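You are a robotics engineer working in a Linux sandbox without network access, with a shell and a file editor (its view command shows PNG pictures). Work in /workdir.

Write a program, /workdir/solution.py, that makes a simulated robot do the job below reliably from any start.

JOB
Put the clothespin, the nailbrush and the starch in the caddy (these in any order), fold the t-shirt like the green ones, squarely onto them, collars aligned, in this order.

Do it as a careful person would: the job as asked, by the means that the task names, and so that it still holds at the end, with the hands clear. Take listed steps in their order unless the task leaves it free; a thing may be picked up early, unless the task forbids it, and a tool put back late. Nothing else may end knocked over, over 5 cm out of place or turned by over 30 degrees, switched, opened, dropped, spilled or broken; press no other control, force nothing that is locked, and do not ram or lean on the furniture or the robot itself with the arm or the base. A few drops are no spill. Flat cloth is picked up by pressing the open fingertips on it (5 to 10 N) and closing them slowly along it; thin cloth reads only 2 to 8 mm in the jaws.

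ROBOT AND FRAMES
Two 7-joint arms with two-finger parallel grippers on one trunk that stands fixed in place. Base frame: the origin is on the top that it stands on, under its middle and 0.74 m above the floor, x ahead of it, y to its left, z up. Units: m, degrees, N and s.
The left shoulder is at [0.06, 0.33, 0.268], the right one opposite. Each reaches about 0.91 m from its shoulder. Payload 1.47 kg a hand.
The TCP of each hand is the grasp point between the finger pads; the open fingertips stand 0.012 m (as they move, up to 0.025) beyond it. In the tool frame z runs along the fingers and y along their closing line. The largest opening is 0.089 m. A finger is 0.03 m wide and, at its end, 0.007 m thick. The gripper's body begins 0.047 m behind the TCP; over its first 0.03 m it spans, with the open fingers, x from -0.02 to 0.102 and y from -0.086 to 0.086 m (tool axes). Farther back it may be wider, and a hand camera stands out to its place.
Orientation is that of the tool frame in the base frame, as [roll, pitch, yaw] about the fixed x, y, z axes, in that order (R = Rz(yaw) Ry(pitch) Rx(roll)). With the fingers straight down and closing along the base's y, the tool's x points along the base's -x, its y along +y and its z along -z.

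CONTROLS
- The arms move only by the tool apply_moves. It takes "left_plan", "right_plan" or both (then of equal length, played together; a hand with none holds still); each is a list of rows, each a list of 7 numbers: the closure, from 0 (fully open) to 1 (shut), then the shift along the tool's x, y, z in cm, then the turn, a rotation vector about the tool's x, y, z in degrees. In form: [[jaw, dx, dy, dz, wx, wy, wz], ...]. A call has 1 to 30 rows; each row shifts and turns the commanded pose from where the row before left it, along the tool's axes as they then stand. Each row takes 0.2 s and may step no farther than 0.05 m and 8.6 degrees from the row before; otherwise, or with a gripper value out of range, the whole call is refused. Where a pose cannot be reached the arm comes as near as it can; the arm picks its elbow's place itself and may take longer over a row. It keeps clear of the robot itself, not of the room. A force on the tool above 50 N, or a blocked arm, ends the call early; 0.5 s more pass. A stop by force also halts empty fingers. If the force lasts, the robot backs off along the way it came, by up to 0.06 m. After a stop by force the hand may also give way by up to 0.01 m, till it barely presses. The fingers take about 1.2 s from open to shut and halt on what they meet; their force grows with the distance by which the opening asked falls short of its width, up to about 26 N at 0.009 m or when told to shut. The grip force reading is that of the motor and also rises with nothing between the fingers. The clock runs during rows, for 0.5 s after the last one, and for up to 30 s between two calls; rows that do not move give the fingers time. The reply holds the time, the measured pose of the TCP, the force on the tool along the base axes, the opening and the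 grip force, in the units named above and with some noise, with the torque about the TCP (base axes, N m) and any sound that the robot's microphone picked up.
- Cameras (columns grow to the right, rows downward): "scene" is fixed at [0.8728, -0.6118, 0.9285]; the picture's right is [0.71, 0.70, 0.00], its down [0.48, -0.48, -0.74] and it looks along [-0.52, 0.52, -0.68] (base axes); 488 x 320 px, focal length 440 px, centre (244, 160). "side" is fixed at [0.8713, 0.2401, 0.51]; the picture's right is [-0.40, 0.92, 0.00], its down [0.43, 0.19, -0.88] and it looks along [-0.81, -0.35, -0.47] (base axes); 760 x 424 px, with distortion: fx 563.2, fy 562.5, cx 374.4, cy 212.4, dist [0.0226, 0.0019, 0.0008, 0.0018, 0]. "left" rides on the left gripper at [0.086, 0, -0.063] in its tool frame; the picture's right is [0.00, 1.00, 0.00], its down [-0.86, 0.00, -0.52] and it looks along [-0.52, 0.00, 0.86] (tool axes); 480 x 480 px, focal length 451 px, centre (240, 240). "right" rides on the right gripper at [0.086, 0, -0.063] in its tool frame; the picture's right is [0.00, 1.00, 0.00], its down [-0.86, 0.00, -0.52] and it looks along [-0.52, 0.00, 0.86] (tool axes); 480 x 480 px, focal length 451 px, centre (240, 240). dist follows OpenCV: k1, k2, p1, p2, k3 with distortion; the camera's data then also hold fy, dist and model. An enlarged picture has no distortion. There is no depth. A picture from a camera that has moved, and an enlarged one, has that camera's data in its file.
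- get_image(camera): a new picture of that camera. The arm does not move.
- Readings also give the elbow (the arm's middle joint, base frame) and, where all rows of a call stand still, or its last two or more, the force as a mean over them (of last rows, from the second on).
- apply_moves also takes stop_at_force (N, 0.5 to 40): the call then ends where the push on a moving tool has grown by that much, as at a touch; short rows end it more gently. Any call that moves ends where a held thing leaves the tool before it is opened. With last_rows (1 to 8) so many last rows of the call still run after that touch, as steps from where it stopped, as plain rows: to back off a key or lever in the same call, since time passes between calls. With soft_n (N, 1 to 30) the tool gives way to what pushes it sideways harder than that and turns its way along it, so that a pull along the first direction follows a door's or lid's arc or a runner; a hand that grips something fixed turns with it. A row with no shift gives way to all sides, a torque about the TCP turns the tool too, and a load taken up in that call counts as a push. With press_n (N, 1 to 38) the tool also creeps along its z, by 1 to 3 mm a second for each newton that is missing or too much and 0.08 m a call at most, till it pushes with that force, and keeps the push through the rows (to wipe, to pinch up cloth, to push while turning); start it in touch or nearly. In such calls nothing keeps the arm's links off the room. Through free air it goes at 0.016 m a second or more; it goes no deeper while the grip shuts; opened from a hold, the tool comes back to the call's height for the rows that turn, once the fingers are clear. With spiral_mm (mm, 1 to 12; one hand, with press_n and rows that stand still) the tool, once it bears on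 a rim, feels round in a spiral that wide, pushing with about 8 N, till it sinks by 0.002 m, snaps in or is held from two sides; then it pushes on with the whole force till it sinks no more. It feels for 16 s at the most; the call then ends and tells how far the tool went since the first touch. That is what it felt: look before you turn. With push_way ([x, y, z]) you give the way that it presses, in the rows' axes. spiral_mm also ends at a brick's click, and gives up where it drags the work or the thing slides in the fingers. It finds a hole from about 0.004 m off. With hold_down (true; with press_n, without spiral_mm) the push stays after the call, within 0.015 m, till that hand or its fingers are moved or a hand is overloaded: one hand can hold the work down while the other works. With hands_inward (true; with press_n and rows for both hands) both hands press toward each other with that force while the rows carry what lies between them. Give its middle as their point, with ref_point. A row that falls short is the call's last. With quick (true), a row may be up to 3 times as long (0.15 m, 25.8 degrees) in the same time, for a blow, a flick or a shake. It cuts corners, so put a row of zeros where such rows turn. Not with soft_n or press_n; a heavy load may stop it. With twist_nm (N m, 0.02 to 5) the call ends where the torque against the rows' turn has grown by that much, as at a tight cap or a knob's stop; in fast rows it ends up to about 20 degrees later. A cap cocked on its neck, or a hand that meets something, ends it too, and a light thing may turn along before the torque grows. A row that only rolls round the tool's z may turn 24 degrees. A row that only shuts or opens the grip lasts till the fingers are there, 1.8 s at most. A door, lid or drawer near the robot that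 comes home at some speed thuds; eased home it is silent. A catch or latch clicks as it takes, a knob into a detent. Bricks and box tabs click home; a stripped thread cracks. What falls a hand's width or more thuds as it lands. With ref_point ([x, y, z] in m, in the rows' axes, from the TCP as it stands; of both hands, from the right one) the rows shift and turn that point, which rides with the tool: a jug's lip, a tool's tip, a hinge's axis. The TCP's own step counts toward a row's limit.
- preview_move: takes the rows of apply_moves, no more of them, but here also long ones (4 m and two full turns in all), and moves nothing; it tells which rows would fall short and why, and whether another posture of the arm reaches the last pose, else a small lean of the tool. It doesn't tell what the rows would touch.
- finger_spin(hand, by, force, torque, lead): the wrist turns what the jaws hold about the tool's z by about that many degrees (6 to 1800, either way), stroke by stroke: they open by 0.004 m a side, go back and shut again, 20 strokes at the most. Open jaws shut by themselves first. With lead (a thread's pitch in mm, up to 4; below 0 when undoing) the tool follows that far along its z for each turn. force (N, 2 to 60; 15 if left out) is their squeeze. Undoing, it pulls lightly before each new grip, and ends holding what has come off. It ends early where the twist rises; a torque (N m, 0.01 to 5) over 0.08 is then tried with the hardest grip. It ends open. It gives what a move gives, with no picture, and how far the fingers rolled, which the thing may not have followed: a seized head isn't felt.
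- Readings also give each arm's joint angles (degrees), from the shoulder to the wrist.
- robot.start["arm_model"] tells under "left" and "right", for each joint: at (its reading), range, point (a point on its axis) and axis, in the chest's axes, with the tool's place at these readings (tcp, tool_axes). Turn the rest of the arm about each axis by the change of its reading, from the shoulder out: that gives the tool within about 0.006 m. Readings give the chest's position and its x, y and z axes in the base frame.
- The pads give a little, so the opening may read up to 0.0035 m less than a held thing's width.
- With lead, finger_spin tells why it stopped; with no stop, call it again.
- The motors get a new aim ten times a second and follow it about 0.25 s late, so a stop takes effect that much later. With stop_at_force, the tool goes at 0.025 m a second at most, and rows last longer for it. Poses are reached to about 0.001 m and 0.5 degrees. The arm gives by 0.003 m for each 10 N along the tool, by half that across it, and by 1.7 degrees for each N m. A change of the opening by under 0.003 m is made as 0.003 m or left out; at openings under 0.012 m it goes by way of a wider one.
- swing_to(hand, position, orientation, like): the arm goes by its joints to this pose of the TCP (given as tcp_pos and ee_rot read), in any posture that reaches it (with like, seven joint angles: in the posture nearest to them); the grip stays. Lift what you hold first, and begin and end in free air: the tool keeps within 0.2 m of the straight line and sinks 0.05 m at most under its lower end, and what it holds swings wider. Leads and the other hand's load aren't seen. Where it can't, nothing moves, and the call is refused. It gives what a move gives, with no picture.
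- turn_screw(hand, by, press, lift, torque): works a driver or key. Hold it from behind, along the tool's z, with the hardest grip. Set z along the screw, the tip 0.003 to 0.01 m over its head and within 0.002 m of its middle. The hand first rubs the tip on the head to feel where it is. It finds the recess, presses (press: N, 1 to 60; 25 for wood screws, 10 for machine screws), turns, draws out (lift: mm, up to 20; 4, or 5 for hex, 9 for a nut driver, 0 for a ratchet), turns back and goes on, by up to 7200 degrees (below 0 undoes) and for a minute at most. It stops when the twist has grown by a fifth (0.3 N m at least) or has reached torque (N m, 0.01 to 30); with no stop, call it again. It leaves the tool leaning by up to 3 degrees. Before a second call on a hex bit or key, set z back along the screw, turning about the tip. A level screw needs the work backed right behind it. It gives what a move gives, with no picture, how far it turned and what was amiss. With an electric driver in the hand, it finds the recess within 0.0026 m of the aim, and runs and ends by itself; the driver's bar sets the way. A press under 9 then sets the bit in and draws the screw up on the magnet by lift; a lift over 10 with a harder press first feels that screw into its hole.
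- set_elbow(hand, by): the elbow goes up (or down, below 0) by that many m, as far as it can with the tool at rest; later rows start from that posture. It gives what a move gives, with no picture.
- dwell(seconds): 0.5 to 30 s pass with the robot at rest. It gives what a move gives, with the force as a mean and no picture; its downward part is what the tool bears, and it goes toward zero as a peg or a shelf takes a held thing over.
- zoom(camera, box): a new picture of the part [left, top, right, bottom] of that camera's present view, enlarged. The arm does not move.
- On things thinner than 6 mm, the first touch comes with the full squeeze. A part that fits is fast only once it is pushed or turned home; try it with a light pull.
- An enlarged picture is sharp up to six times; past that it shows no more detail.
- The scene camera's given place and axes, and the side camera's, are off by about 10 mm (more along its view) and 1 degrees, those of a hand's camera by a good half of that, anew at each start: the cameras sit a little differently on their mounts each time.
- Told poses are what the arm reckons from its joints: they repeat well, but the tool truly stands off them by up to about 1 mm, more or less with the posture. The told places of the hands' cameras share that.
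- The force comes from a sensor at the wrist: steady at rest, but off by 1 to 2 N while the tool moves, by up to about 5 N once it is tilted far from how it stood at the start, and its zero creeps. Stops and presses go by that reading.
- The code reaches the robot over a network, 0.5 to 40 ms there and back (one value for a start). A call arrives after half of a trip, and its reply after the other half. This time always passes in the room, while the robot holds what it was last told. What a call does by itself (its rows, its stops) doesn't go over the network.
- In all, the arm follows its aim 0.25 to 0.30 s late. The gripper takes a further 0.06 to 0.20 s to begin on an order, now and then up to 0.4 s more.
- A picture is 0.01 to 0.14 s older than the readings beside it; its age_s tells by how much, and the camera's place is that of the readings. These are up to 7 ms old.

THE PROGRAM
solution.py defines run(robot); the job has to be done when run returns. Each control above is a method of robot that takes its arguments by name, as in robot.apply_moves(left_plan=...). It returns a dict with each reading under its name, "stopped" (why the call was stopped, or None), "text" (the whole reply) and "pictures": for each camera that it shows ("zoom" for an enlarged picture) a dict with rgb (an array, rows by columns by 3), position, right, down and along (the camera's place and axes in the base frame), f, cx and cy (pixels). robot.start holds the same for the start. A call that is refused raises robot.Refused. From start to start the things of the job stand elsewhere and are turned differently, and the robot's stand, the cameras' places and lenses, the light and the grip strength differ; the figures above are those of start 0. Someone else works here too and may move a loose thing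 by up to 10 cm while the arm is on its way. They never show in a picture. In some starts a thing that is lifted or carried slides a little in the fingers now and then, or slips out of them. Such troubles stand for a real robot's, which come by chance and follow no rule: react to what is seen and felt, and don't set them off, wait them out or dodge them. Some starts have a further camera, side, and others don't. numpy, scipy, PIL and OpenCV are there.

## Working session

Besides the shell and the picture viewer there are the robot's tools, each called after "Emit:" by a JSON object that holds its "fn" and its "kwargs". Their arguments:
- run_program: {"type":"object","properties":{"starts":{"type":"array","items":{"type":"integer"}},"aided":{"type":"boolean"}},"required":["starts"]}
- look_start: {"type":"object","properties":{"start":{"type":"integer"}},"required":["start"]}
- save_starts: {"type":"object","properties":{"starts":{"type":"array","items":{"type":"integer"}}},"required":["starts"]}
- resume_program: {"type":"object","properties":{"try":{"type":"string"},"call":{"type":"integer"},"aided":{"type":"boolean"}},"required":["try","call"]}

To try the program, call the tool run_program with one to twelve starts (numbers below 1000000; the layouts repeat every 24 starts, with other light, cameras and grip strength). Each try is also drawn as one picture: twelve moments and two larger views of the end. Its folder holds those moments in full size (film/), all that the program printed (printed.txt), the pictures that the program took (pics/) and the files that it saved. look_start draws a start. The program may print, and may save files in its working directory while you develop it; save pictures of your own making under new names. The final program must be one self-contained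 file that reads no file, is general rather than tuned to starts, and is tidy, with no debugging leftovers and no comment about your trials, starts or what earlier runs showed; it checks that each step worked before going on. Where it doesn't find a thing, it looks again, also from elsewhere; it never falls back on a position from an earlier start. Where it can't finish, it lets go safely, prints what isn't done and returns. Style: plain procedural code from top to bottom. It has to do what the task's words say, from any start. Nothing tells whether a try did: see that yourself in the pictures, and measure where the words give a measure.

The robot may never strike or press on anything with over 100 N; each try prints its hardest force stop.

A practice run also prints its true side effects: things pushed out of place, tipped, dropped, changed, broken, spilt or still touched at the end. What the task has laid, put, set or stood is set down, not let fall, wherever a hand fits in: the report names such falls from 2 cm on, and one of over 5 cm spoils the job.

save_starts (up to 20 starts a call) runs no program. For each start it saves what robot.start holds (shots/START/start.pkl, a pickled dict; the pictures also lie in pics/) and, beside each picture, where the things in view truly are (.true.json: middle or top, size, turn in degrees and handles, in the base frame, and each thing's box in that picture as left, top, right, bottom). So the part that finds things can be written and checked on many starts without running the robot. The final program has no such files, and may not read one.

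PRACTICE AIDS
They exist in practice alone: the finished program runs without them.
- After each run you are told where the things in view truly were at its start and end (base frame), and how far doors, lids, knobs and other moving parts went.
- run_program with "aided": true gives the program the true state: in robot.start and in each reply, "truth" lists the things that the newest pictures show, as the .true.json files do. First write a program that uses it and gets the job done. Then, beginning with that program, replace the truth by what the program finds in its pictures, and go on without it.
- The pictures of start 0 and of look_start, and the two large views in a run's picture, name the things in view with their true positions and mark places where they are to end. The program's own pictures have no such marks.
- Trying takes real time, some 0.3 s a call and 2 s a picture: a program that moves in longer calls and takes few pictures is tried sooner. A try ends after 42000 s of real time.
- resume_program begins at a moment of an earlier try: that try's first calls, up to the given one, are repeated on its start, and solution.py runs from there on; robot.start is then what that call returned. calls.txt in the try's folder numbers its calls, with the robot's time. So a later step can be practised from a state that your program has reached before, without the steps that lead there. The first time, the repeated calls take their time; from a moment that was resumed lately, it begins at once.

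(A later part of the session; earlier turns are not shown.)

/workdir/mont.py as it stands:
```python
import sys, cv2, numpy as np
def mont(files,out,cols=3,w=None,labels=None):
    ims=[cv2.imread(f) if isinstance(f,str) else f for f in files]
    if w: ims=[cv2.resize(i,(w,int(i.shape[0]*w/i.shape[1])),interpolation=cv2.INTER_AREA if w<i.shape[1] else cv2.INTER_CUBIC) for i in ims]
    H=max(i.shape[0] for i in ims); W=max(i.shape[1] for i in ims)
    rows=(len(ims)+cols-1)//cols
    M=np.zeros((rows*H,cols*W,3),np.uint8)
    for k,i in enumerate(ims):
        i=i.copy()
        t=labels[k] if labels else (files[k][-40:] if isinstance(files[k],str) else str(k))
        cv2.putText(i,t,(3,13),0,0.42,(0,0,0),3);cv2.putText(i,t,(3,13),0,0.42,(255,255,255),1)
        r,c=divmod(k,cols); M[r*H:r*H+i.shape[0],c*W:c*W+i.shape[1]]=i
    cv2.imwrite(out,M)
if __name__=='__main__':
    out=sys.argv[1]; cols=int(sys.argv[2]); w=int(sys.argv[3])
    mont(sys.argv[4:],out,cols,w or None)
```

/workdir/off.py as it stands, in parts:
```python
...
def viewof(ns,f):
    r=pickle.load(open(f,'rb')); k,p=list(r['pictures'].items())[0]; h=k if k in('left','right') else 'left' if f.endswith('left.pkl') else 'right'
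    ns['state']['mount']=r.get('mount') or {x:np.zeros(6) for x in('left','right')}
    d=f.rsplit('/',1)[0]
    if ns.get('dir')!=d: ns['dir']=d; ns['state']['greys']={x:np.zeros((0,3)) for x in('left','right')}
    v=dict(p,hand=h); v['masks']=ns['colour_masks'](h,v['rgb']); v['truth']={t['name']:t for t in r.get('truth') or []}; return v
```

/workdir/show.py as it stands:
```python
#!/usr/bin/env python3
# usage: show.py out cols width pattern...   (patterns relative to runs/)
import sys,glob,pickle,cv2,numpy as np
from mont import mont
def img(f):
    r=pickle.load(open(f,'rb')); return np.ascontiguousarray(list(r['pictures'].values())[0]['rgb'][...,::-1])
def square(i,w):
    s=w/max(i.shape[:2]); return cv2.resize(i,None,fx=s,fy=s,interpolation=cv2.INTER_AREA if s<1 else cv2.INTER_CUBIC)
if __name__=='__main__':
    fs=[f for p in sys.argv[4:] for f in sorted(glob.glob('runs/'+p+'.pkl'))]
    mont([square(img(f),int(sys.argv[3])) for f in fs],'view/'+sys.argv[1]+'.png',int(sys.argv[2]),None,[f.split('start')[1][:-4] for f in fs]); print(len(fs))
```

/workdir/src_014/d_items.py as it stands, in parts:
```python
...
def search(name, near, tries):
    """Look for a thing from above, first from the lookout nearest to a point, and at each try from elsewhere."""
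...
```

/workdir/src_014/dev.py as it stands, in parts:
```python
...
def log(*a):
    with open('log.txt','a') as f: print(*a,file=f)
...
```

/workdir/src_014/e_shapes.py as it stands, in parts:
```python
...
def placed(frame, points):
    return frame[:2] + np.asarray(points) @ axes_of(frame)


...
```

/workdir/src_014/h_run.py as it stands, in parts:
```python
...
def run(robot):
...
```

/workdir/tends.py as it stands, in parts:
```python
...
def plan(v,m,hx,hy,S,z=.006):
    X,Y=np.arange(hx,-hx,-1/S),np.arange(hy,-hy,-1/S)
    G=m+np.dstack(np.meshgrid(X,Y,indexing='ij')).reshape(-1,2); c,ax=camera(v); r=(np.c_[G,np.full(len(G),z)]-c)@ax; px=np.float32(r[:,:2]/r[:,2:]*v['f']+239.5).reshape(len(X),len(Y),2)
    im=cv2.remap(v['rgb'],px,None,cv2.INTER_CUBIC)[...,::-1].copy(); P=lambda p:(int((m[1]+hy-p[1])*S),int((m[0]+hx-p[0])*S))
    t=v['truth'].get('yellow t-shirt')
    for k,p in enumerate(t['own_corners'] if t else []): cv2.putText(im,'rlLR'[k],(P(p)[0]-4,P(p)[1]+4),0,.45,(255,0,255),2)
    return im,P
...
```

```bash
cd /workdir && for d in runs/014_start592 runs/013_start82 runs/013_start133 runs/013_start56 runs/013_start286 runs/014_start655; do echo "== $d"; grep -E "^  \[home\]|^push" $d/log.txt | tail -12 | sed -n '/home/,$p' | cut -c1-150 | head -7; done; ./show.py a 4 450 '014_start592/*_home_left' '014_start592/*_back_*'
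```

```text
== runs/014_start592
  [home] rows 23 t 884.5 real 147 l [0.326, 0.49, 0.005] [113, -6, 16] F[2.0, -4.1, 6.6] o0.0744 g2.9 e0.09 
  [home] rows 1 t 885.8 real 26 l [0.332, 0.467, 0.008] [113, -7, 16] F[0.7, -0.6, 3.2] o0.0711 g0.0 e0.09 stopped in row 1 (left hand): the held thin
  [home] rows 2 t 886.7 real 4 l [0.331, 0.467, 0.139] [113, -6, 16] F[0.6, 0.1, 0.9] o0.0696 g0.1 e-0.03 
  [home] rows 1 t 890.2 real 12 l [0.285, 0.623, 0.38] [109, 10, -29] F[0.5, -0.2, 0.1] o0.0885 g0.0 e0.08 
push [-0.009  0.029] 267 0.2
  [home] rows 1 t 894.4 real 16 l [0.334, 0.433, 0.133] [114, -7, 16] F[0.4, 0.0, 0.1] o0.0696 g0.2 e-0.03 
  [home] rows 2 t 895.6 real 4 l [0.335, 0.434, 0.053] [114, -7, 17] F[0.9, -0.6, -0.1] o0.0696 g0.0 e0.04 
== runs/013_start82
  [home] rows 1 t 341.1 real 17 l [0.382, 0.164, 0.133] [103, -4, 18] F[0.3, -0.6, 0.5] o0.07 g0.0 e0.08 
  [home] rows 2 t 342.1 real 3 l [0.38, 0.163, 0.052] [104, -5, 18] F[-0.1, -0.4, 0.1] o0.07 g0.1 e0.13 
  [home] rows 2 t 344.6 real 7 l [0.382, 0.163, 0.002] [104, -4, 17] F[0.3, -0.4, 0.5] o0.07 g0.0 e0.16 
  [home] rows 19 t 349.5 real 106 l [0.352, 0.446, 0.006] [103, -4, 18] F[1.2, -5.3, 7.4] o0.0724 g3.1 e0.10 
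  [home] rows 1 t 350.3 real 18 l [0.352, 0.423, 0.007] [103, -4, 18] F[0.2, -0.2, 0.1] o0.0688 g0.3 e0.10 stopped in row 1 (left hand): the held thin
  [home] rows 2 t 351.2 real 3 l [0.352, 0.423, 0.14] [103, -4, 18] F[0.0, -0.5, 0.6] o0.0684 g0.2 e-0.02 
  [home] rows 1 t 354.6 real 8 l [0.331, 0.583, 0.38] [99, 5, -31] F[0.2, 0.3, 0.2] o0.0884 g0.0 e0.09 
== runs/013_start133
  [home] rows 1 t 332.6 real 19 l [0.404, 0.164, 0.133] [105, -5, 17] F[0.2, -0.1, 0.3] o0.0697 g0.0 e0.10 
  [home] rows 2 t 333.6 real 3 l [0.405, 0.165, 0.053] [105, -5, 18] F[0.1, -0.2, 0.1] o0.0697 g0.0 e0.14 
  [home] rows 2 t 336.2 real 8 l [0.404, 0.164, 0.002] [105, -5, 17] F[0.1, 0.0, 0.2] o0.0697 g0.0 e0.18 
  [home] rows 23 t 341.3 real 165 l [0.319, 0.497, 0.007] [105, -4, 18] F[2.4, -4.8, 7.8] o0.0728 g3.4 e0.08 
  [home] rows 1 t 342.2 real 21 l [0.323, 0.474, 0.008] [105, -4, 17] F[-0.1, 0.0, 0.0] o0.0697 g0.1 e0.08 stopped in row 1 (left hand): the held thin
  [home] rows 2 t 343.1 real 3 l [0.323, 0.474, 0.14] [105, -4, 17] F[0.0, -0.2, 0.4] o0.0697 g0.1 e-0.05 
  [home] rows 1 t 346.5 real 10 l [0.279, 0.629, 0.38] [110, 11, -29] F[0.0, -0.3, -0.5] o0.0887 g0.0 e0.08 
== runs/013_start56
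  [home] rows 1 t 338.6 real 18 l [0.424, 0.188, 0.133] [109, -6, 17] F[-1.0, -1.3, 1.2] o0.07 g0.0 e0.11 
  [home] rows 2 t 339.5 real 2 l [0.424, 0.187, 0.052] [109, -6, 17] F[-1.3, -0.6, 1.0] o0.07 g0.1 e0.15 
  [home] rows 2 t 342.8 real 8 l [0.425, 0.187, 0.004] [109, -6, 17] F[-0.7, -1.0, 0.9] o0.07 g0.0 e0.18 
  [home] rows 23 t 348.0 real 156 l [0.314, 0.514, 0.007] [108, -6, 17] F[0.7, -6.1, 9.5] o0.0715 g3.0 e0.09 
  [home] rows 1 t 348.8 real 17 l [0.321, 0.49, 0.009] [108, -6, 17] F[-0.6, -1.3, 0.9] o0.07 g0.0 e0.09 stopped in row 1 (left hand): the held thing 
  [home] rows 2 t 349.7 real 2 l [0.322, 0.49, 0.14] [108, -5, 17] F[-0.9, -0.7, 1.3] o0.07 g0.0 e-0.04 
  [home] rows 1 t 353.0 real 9 l [0.267, 0.643, 0.38] [113, 12, -29] F[0.9, 0.9, -0.8] o0.0888 g0.1 e0.08 
== runs/013_start286
  [home] rows 1 t 335.1 real 18 l [0.45, 0.188, 0.133] [113, -7, 17] F[0.6, 0.0, -0.5] o0.0695 g0.1 e0.14 
  [home] rows 2 t 336.0 real 3 l [0.45, 0.187, 0.052] [113, -7, 16] F[0.9, 0.0, -0.9] o0.0695 g0.0 e0.17 
  [home] rows 2 t 338.6 real 8 l [0.451, 0.187, 0.004] [113, -7, 16] F[0.6, 0.1, -0.4] o0.0695 g0.0 e0.20 
  [home] rows 18 t 342.7 real 113 l [0.318, 0.421, 0.006] [113, -7, 17] F[4.2, -3.1, 6.2] o0.0716 g1.9 e0.08 
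  [home] rows 1 t 344.3 real 18 l [0.33, 0.401, 0.008] [113, -7, 17] F[0.6, 0.4, -0.3] o0.0695 g0.0 e0.08 
  [home] rows 2 t 345.3 real 3 l [0.329, 0.401, 0.139] [113, -7, 16] F[0.5, 0.3, -0.7] o0.0695 g0.2 e-0.04 
  [home] rows 1 t 348.9 real 11 l [0.255, 0.545, 0.38] [103, 7, -30] F[-0.3, 1.0, -1.1] o0.0889 g0.1 e0.01 
== runs/014_start655
  [home] rows 1 t 360.9 real 21 l [0.403, 0.151, 0.132] [84, 2, 18] F[0.0, 0.8, -1.5] o0.0696 g0.1 e0.09 
  [home] rows 2 t 361.9 real 3 l [0.403, 0.152, 0.053] [84, 2, 18] F[-0.7, 0.8, -1.4] o0.0696 g0.0 e0.13 
  [home] rows 2 t 364.4 real 7 l [0.403, 0.151, 0.002] [84, 2, 18] F[-0.3, 0.8, -1.2] o0.0696 g0.0 e0.17 
  [home] rows 16 t 368.1 real 117 l [0.365, 0.39, 0.003] [84, 2, 18] F[0.0, 0.1, -1.6] o0.0696 g0.6 e0.10 
  [home] rows 1 t 368.8 real 19 l [0.369, 0.364, 0.007] [84, 2, 18] F[0.3, 0.4, -1.1] o0.0696 g0.0 e0.10 
  [home] rows 2 t 369.7 real 3 l [0.369, 0.365, 0.14] [84, 2, 18] F[0.0, 0.8, -1.4] o0.0696 g0.1 e-0.03 
  [home] rows 1 t 372.8 real 11 l [0.349, 0.527, 0.38] [91, 0, -31] F[-0.3, -0.9, 3.0] o0.0884 g0.1 e0.07 
5
```

View /workdir/view/a.png

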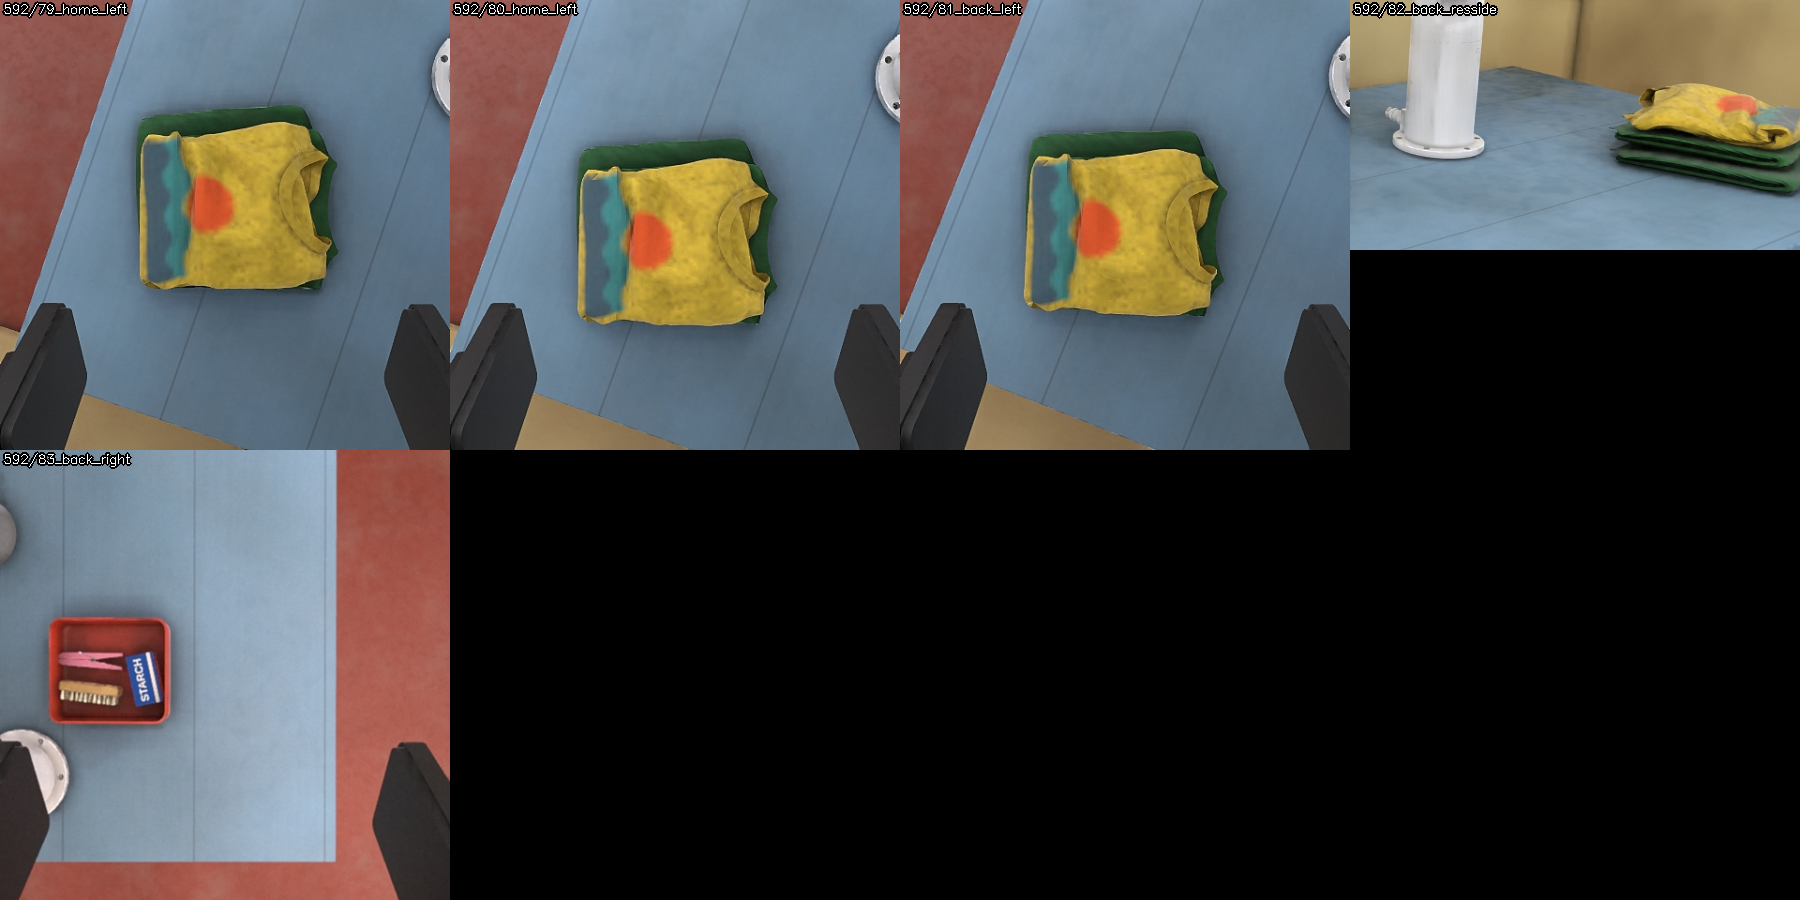

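```bash
cd /workdir && cat > tfold.py <<'E'
#!/usr/bin/env python3
# tfold.py run... : flat, side1, side2, cross for every fold
from tends import *
rows=[];N=[]
for p in sys.argv[3:]:
  for d in sorted(glob.glob('runs/'+p)):
    L=open(d+'/log.txt').read(); work=np.array(re.search(r'room \[(.*?)\]',L).group(1).split(),float); fs=sorted(glob.glob(d+'/*_left.pkl'))
    for g in sorted(glob.glob(d+'/0[1-4]_*left.pkl')): viewof(ns,g)
    for i,f in enumerate(fs):
        if '_side1_' in f and '_o' in fs[i-1].split('/')[-1]:
            k=i; seq=[fs[i-1]]
            while k<len(fs) and ('_side' in fs[k] or '_cross' in fs[k]): seq.append(fs[k]); k+=1
            S=float(sys.argv[2]); parts=[]
            for g,hy in zip([seq[0],[g for g in seq if '_side1' in g][-1],[g for g in seq if '_side2' in g][-1],seq[-1]],(.26,.2,.115,.115)):
                parts.append(plan(viewof(ns,g),placed(work,(0.21,-.06*(hy==.2))),.235,hy,S)[0])
            rows.append(np.hstack(parts)); N.append(d.split('start')[1]+'/'+f.split('/')[-1][:2]+' n=%d'%len(seq))
mont(rows,'view/a.png',int(sys.argv[1]),None,N)
E
chmod +x tfold.py; ./tfold.py 3 470 '014_start5*' '014_start609' '014_start62*' '014_start638' '014_start65*' '014_start668'
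```

```text
(no output)
```

View /workdir/view/a.png

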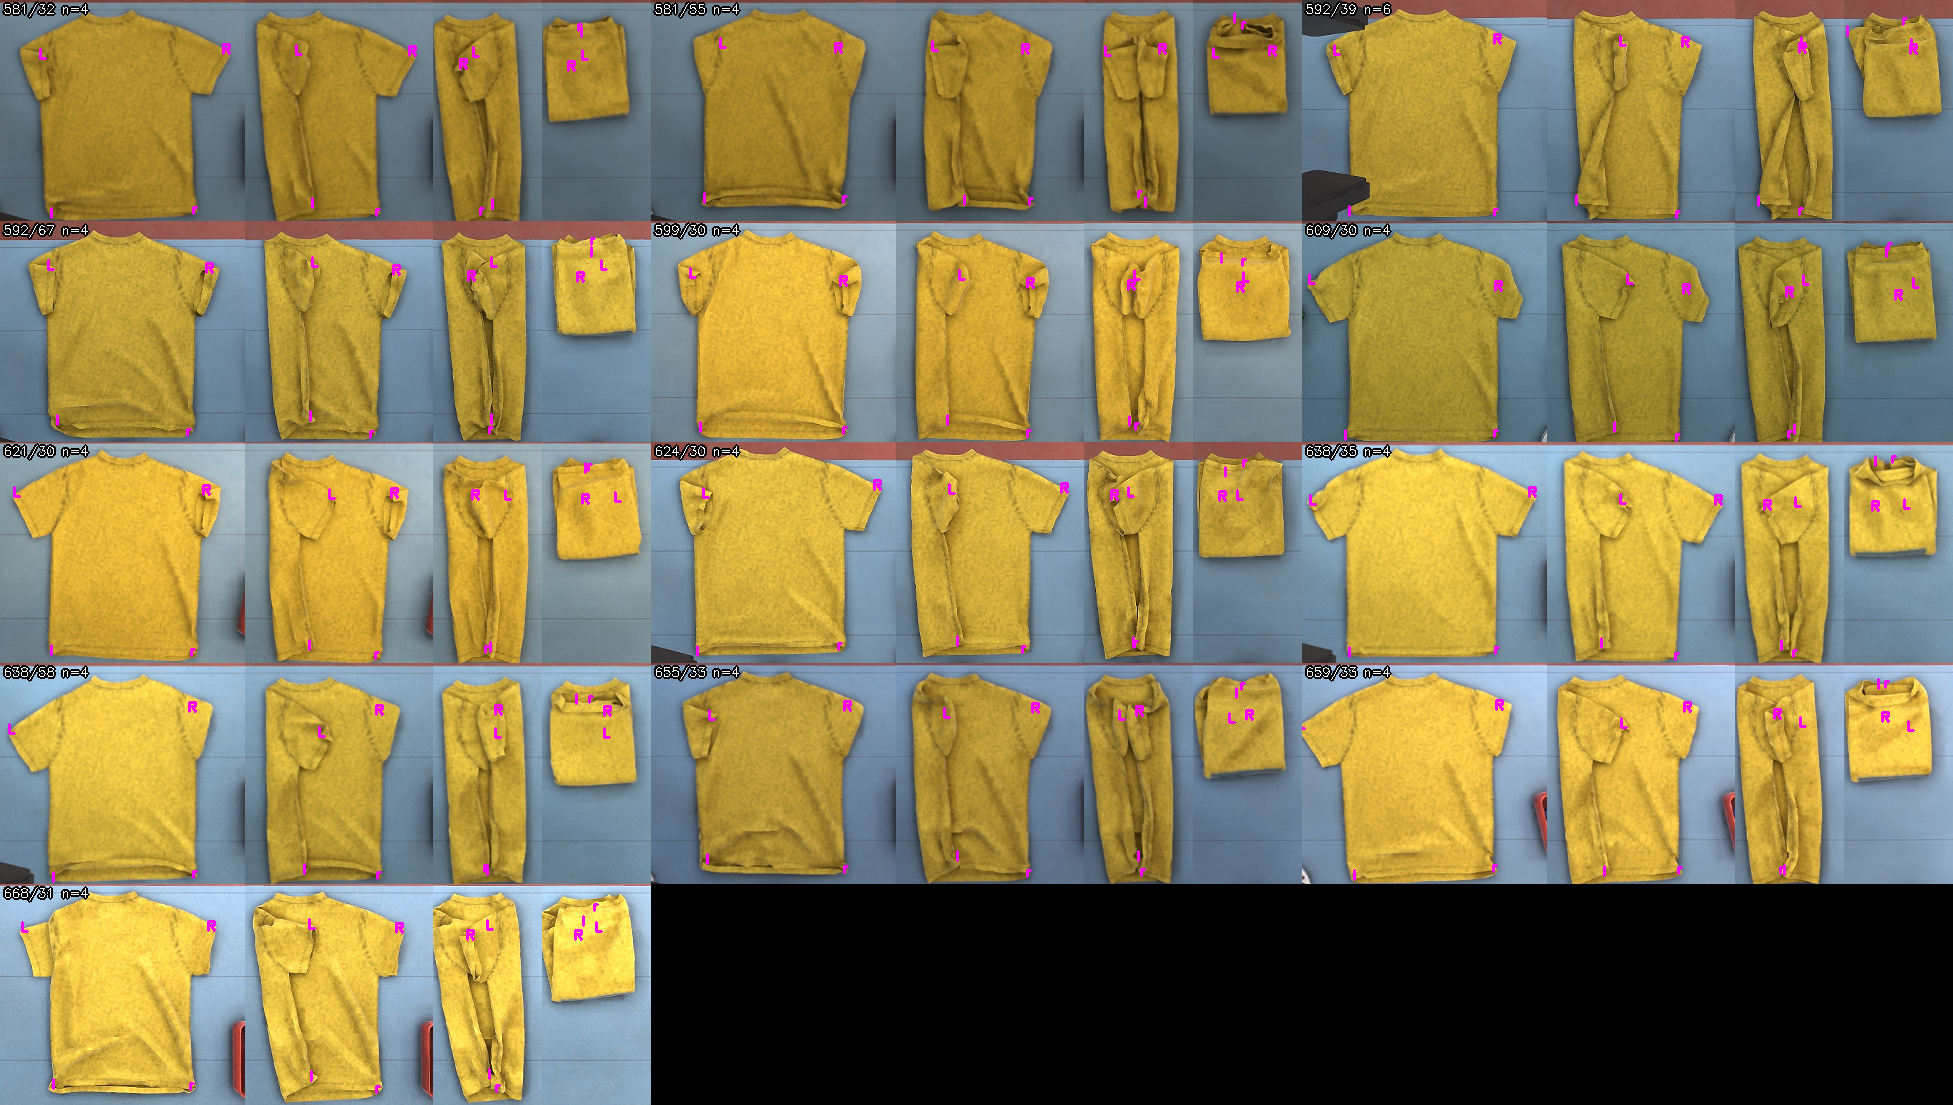

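```bash
cd /workdir; ls; wc -l src/*
```

```text
b.sh
build.sh
cal.py
crop.py
kin.py
layouts.pkl
layouts.py
lib0.py
lib1.py
lib2.py
m10.py
m13.py
m8.py
mock0.py
mock1.py
mont.py
off.py
pics
places.pkl
rect.py
runs
shots
show.py
solution.py
src
src_009
src_012
src_013
src_014
start0
sub.py
tab.py
tcuff.py
tends.py
tfalse.py
tfirst.py
tfold.py
them.py
them2.py
thm.py
titems.py
tneck.py
tplace.py
tpush.py
tres.py
tseq.py
tstage.py
ttail.py
view
   75 src/a_head.py
  166 src/b_move.py
  172 src/c_see.py
  192 src/d_items.py
   30 src/dev.py
  225 src/e_shapes.py
  337 src/f_cloth.py
  149 src/g_pile.py
  107 src/h_run.py
    1 src/q0.py
    1 src/q1.py
  190 src/x007.py
   89 src/x008.py
   37 src/x010.py
    5 src/x013.py
    5 src/x014.py
 1781 total
```

```bash
cd /workdir; cat src/a_head.py src/b_move.py
```

```text
import heapq
import itertools

import cv2
import numpy as np
from scipy.ndimage import gaussian_filter1d, uniform_filter1d
from scipy.optimize import least_squares
from scipy.spatial.transform import Rotation

LEFT, RIGHT = HANDS = ("left", "right")
SHOULDER = {LEFT: np.array([0.06, 0.33]), RIGHT: np.array([0.06, -0.33])}
SHOULDER_Z = 0.268
MAST = np.array([-0.02, 0.0])
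CAMERA_IN_TOOL = np.array([0.086, 0.0, -0.063])
FINGERS_DOWN = Rotation.from_euler("xyz", [180, 0, 180], degrees=True)
MAX_OPENING = 0.089
TIP = 0.025  # the fingertips stand this far beyond the TCP at small openings

# Length, width and height of the rigid things.
SIZE = {
    "starch": (0.066, 0.036, 0.026),
    "nailbrush": (0.078, 0.030, 0.024),
    "clothespin": (0.085, 0.022, 0.016),
    "caddy": (0.150, 0.135, 0.042),
    "pile": (0.218, 0.184, 0.038),
}

# The robot, its last readings, the openings asked and the camera mount errors.
state = {}


# ---------------------------------------------------------------- geometry

def unit(v):
    return np.asarray(v, float) / max(np.linalg.norm(v), 1e-9)


def direction(degrees):
    return np.array([np.cos(np.radians(degrees)), np.sin(np.radians(degrees))])


def angle_of(v):
    return np.degrees(np.arctan2(v[1], v[0]))


def left_of(v):
    return np.array([-v[1], v[0]])


def distance(a, b):
    return float(np.linalg.norm(np.asarray(a)[:2] - np.asarray(b)[:2]))


def box_along(points, axis):
    """Middle, length and width of the box round the points that lies along axis."""
    axes = np.array([axis, left_of(axis)])
    low, high = (points @ axes.T).min(0), (points @ axes.T).max(0)
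    return (low + high) / 2 @ axes, *(high - low)


def tightest_axis(points):
    """The long direction of the smallest rectangle round the points."""
    _, (a, b), turn = cv2.minAreaRect(np.float32(points * 1000))
    return direction(turn if a > b else turn + 90)


def area_of(polygon):
    return cv2.contourArea(np.float32(polygon))


def depth_in(polygon, point):
    """Distance of the point from the polygon's edge, below zero outside."""
    return cv2.pointPolygonTest(np.float32(polygon * 1000), tuple(map(float, point[:2] * 1000)), True) / 1000


# ---------------------------------------------------------------- arm poses
# A pose is [x, y, z, yaw, lean x, lean y, opening]. The yaw is not wrapped, since the wrist cannot
# turn through its stop; the jaws close across it and the camera sits on its back side. The lean is
# the way, in degrees, in which the fingers point off the vertical.

class NotDone(Exception):
    """A step could not be done."""


def attitude(pose):
    lean = Rotation.from_rotvec([pose[5], -pose[4], 0], degrees=True)
    return lean * Rotation.from_euler("z", pose[3], degrees=True) * FINGERS_DOWN


def fingers_of(pose):
    """The direction in which the fingers point."""
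    lean = np.radians(np.hypot(*pose[4:6]))
    return np.append(np.sin(lean) * unit(pose[4:6]), -np.cos(lean))


def bearing(hand, point):
    """Direction from the shoulder to the point; the wrist's stop lies at this yaw."""
    angle = angle_of(np.asarray(point)[:2] - SHOULDER[hand])
    return (angle + 160) % 360 - 160


def pose_now(hand):
    readings = state["readings"]
    place = np.array(readings[hand + "_tcp_pos"], float)
    turn = Rotation.from_euler("xyz", readings[hand + "_ee_rot"], degrees=True)
    fingers = turn.apply([0, 0, 1])
    lean = unit(fingers[:2]) * np.degrees(np.arccos(np.clip(-fingers[2], -1, 1)))
    yaw = (attitude([0, 0, 0, 0, *lean]) * FINGERS_DOWN.inv()).inv() * turn * FINGERS_DOWN.inv()
    yaw = yaw.as_rotvec(degrees=True)[2]
    wrist = readings[hand + "_joint angles"][6] * (1 if hand == LEFT else -1)
    yaw += 360 * np.round((bearing(hand, place) + 180 + wrist - yaw) / 360)
    return np.array([*place, yaw, *lean, state["opening"][hand]])


def in_reach(hand, pose):
    """True where the arm is neither stretched out nor has its elbow far behind the shoulder."""
    fingers = fingers_of(pose)
    flange = pose[:3] - 0.247 * fingers - np.append(SHOULDER[hand], SHOULDER_Z)
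    wrist = flange - 0.076 * unit(flange - (flange @ fingers) * fingers)
    span = np.linalg.norm(wrist)
    if not 0.125 < span < 0.615 or np.hypot(*flange[:2]) < 0.188:
        return False
    rise = np.arcsin(wrist[2] / span) + np.arccos((span ** 2 - 0.0346) / (0.595 * span))
    return 0.298 * np.cos(rise) > (-0.15 if hand == LEFT else -0.11)


def pose_at(hand, point, z, yaw, opening, lean=(0, 0), leeway=84):
    """The pose with the fingertips at the point and height, leaning no more than the arm needs."""
    outward = unit(np.asarray(point) - SHOULDER[hand])
    for extra in sorted(range(-min(leeway, 60), leeway + 1, 3), key=abs):
        pose = np.array([*point, z, yaw, *(np.asarray(lean) + extra * outward), opening])
        pose[:3] -= TIP * fingers_of(pose)
        if in_reach(hand, pose):
            return pose
    raise NotDone(f"the {hand} hand does not reach {np.round(point, 2)}")


def pinch_pose(hand, point, z, yaw, opening, tilt=0):
    """A pose in which both fingertips come down at once: it leans only about the closing line."""
    changes = itertools.product(range(-36, 37, 3), range(-60, 61, 10))
    for extra, turn in sorted(changes, key=lambda change: abs(change[0]) + 0.4 * abs(change[1])):
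        rise = 0.015 * abs(np.sin(np.radians(tilt + extra)))
        pose = np.array([*point, z + rise, yaw + turn, *((tilt + extra) * direction(yaw + turn)), opening])
        pose[:3] -= TIP * fingers_of(pose)
        if in_reach(hand, pose) and 15 < pose[3] - bearing(hand, point) < 345:
            return pose
    raise NotDone(f"the {hand} hand does not reach {np.round(point, 2)}")


def wound(hand, point, yaw):
    """The same yaw, within the wrist's range."""
    return bearing(hand, point) + (yaw - bearing(hand, point)) % 360


def half_turns(hand, stations):
    """The half turns to add to the yaws of (point, yaw) stations to keep the wrist off its stop."""
    wrist = [yaw - bearing(hand, point) for point, yaw in stations]
    return 180 * round(1 - (max(wrist) + min(wrist)) / 360)


def eye_pose(hand, point, z, yaw):
    """The pose in which the hand's camera stands over the point and looks straight down."""
    pose = np.array([*point, z, wound(hand, point, yaw), *(-31 * direction(yaw)), MAX_OPENING])
    pose[:3] -= attitude(pose).apply(CAMERA_IN_TOOL)
    return pose


def changed(pose, rise=0.0, opening=None, shift=(0, 0)):
    return np.array([*(pose[:2] + shift), pose[2] + rise, *pose[3:6], pose[6] if opening is None else opening])


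# ---------------------------------------------------------------- moving

def row_between(a, b):
    back = attitude(a).inv()
    closure = np.clip(1 - b[6] / MAX_OPENING, 0, 1)
    return [float(v) for v in (closure, *back.apply(b[:3] - a[:3]) * 100, *(back * attitude(b)).as_rotvec(degrees=True))]


def move(*legs, step=0.045, **options):
    """Go through legs, each a dict of a pose for one hand or both. True if nothing ended the move early."""
    hands = [hand for hand in HANDS if any(hand in leg for leg in legs)]
    paths = {hand: [pose_now(hand)] for hand in hands}
    if step > 0.05:
        options["quick"] = True
    for leg in legs:
        ends = {hand: leg.get(hand, paths[hand][-1]) for hand in hands}
        gaps = {hand: ends[hand] - paths[hand][-1] for hand in hands}
        rows = max(max(np.linalg.norm(gap[:3]) / step,
                       (abs(gap[3]) + np.linalg.norm(gap[4:6])) / (20 if step > 0.05 else 8.2)) for gap in gaps.values())
        rows = max(1, int(np.ceil(rows)))
        for hand in hands:
            paths[hand] += [ends[hand] - np.append(gaps[hand][:6], 0) * k / rows for k in range(rows)[::-1]]
    for first in range(0, len(paths[hands[0]]) - 1, 30):
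        parts = {hand: path[first:first + 31] for hand, path in paths.items()}
        plans = {hand + "_plan": list(map(row_between, part, part[1:])) for hand, part in parts.items()}
        reply = state["readings"] = state["robot"].apply_moves(**plans, **options)
        state["opening"].update({hand: part[-1][6] for hand, part in parts.items()})
        report(reply, hands, len(parts[hands[0]]) - 1)  # DEV
        if reply["stopped"] or "short by" in reply["text"]:
            return False
    return True


def carry(*legs, **options):
    if not move(*legs, **options):
        raise NotDone(f"a move ended early ({state['readings']['stopped'] or 'out of reach'})")


def travel(hand, pose):
    """Take the hand to the pose through free air, with the elbow upright. True if it got there."""
    if tips_now(hand)[2] < 0.13:
        move({hand: changed(pose_now(hand), 0.14 - tips_now(hand)[2])}, step=0.1)
    high, side = changed(pose, max(0, 0.165 - pose[2])), 1 if hand == LEFT else -1
    heading = bearing(hand, high[:3] - 0.247 * fingers_of(high))
    upright = [-side * heading, -10, 0, 110, 0, 80, side * (high[3] - heading - 180)]
    try:
        state["readings"] = state["robot"].swing_to(hand=hand, position=high[:3].tolist(), like=list(map(float, upright)),
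                                                    orientation=attitude(high).as_euler("xyz", degrees=True).tolist())
        log("  swung", hand, np.round(upright), state["readings"][hand + "_joint angles"], state["readings"]["time_s"], state["readings"]["stopped"] or "", (pose_now(hand) - high)[:6].round(3))  # DEV
    except state["robot"].Refused as refusal:
        log("refused", hand, high.round(2), refusal)  # DEV
        move({hand: high}, step=0.12)
    gap = np.abs(pose - pose_now(hand))
    return max(gap[:3].max(), gap[3:6].max() / 1000, gap[6]) < 0.003 or move({hand: pose})


def opening_of(hand):
    return state["readings"][hand + "_opening"]


def tips_now(hand):
    pose = pose_now(hand)
    return pose[:3] + TIP * fingers_of(pose)


def park(hand):
    side = 1 if hand == LEFT else -1
    travel(hand, pose_at(hand, (0.4, 0.45 * side), 0.22, 180 - 60 * side, MAX_OPENING))
```

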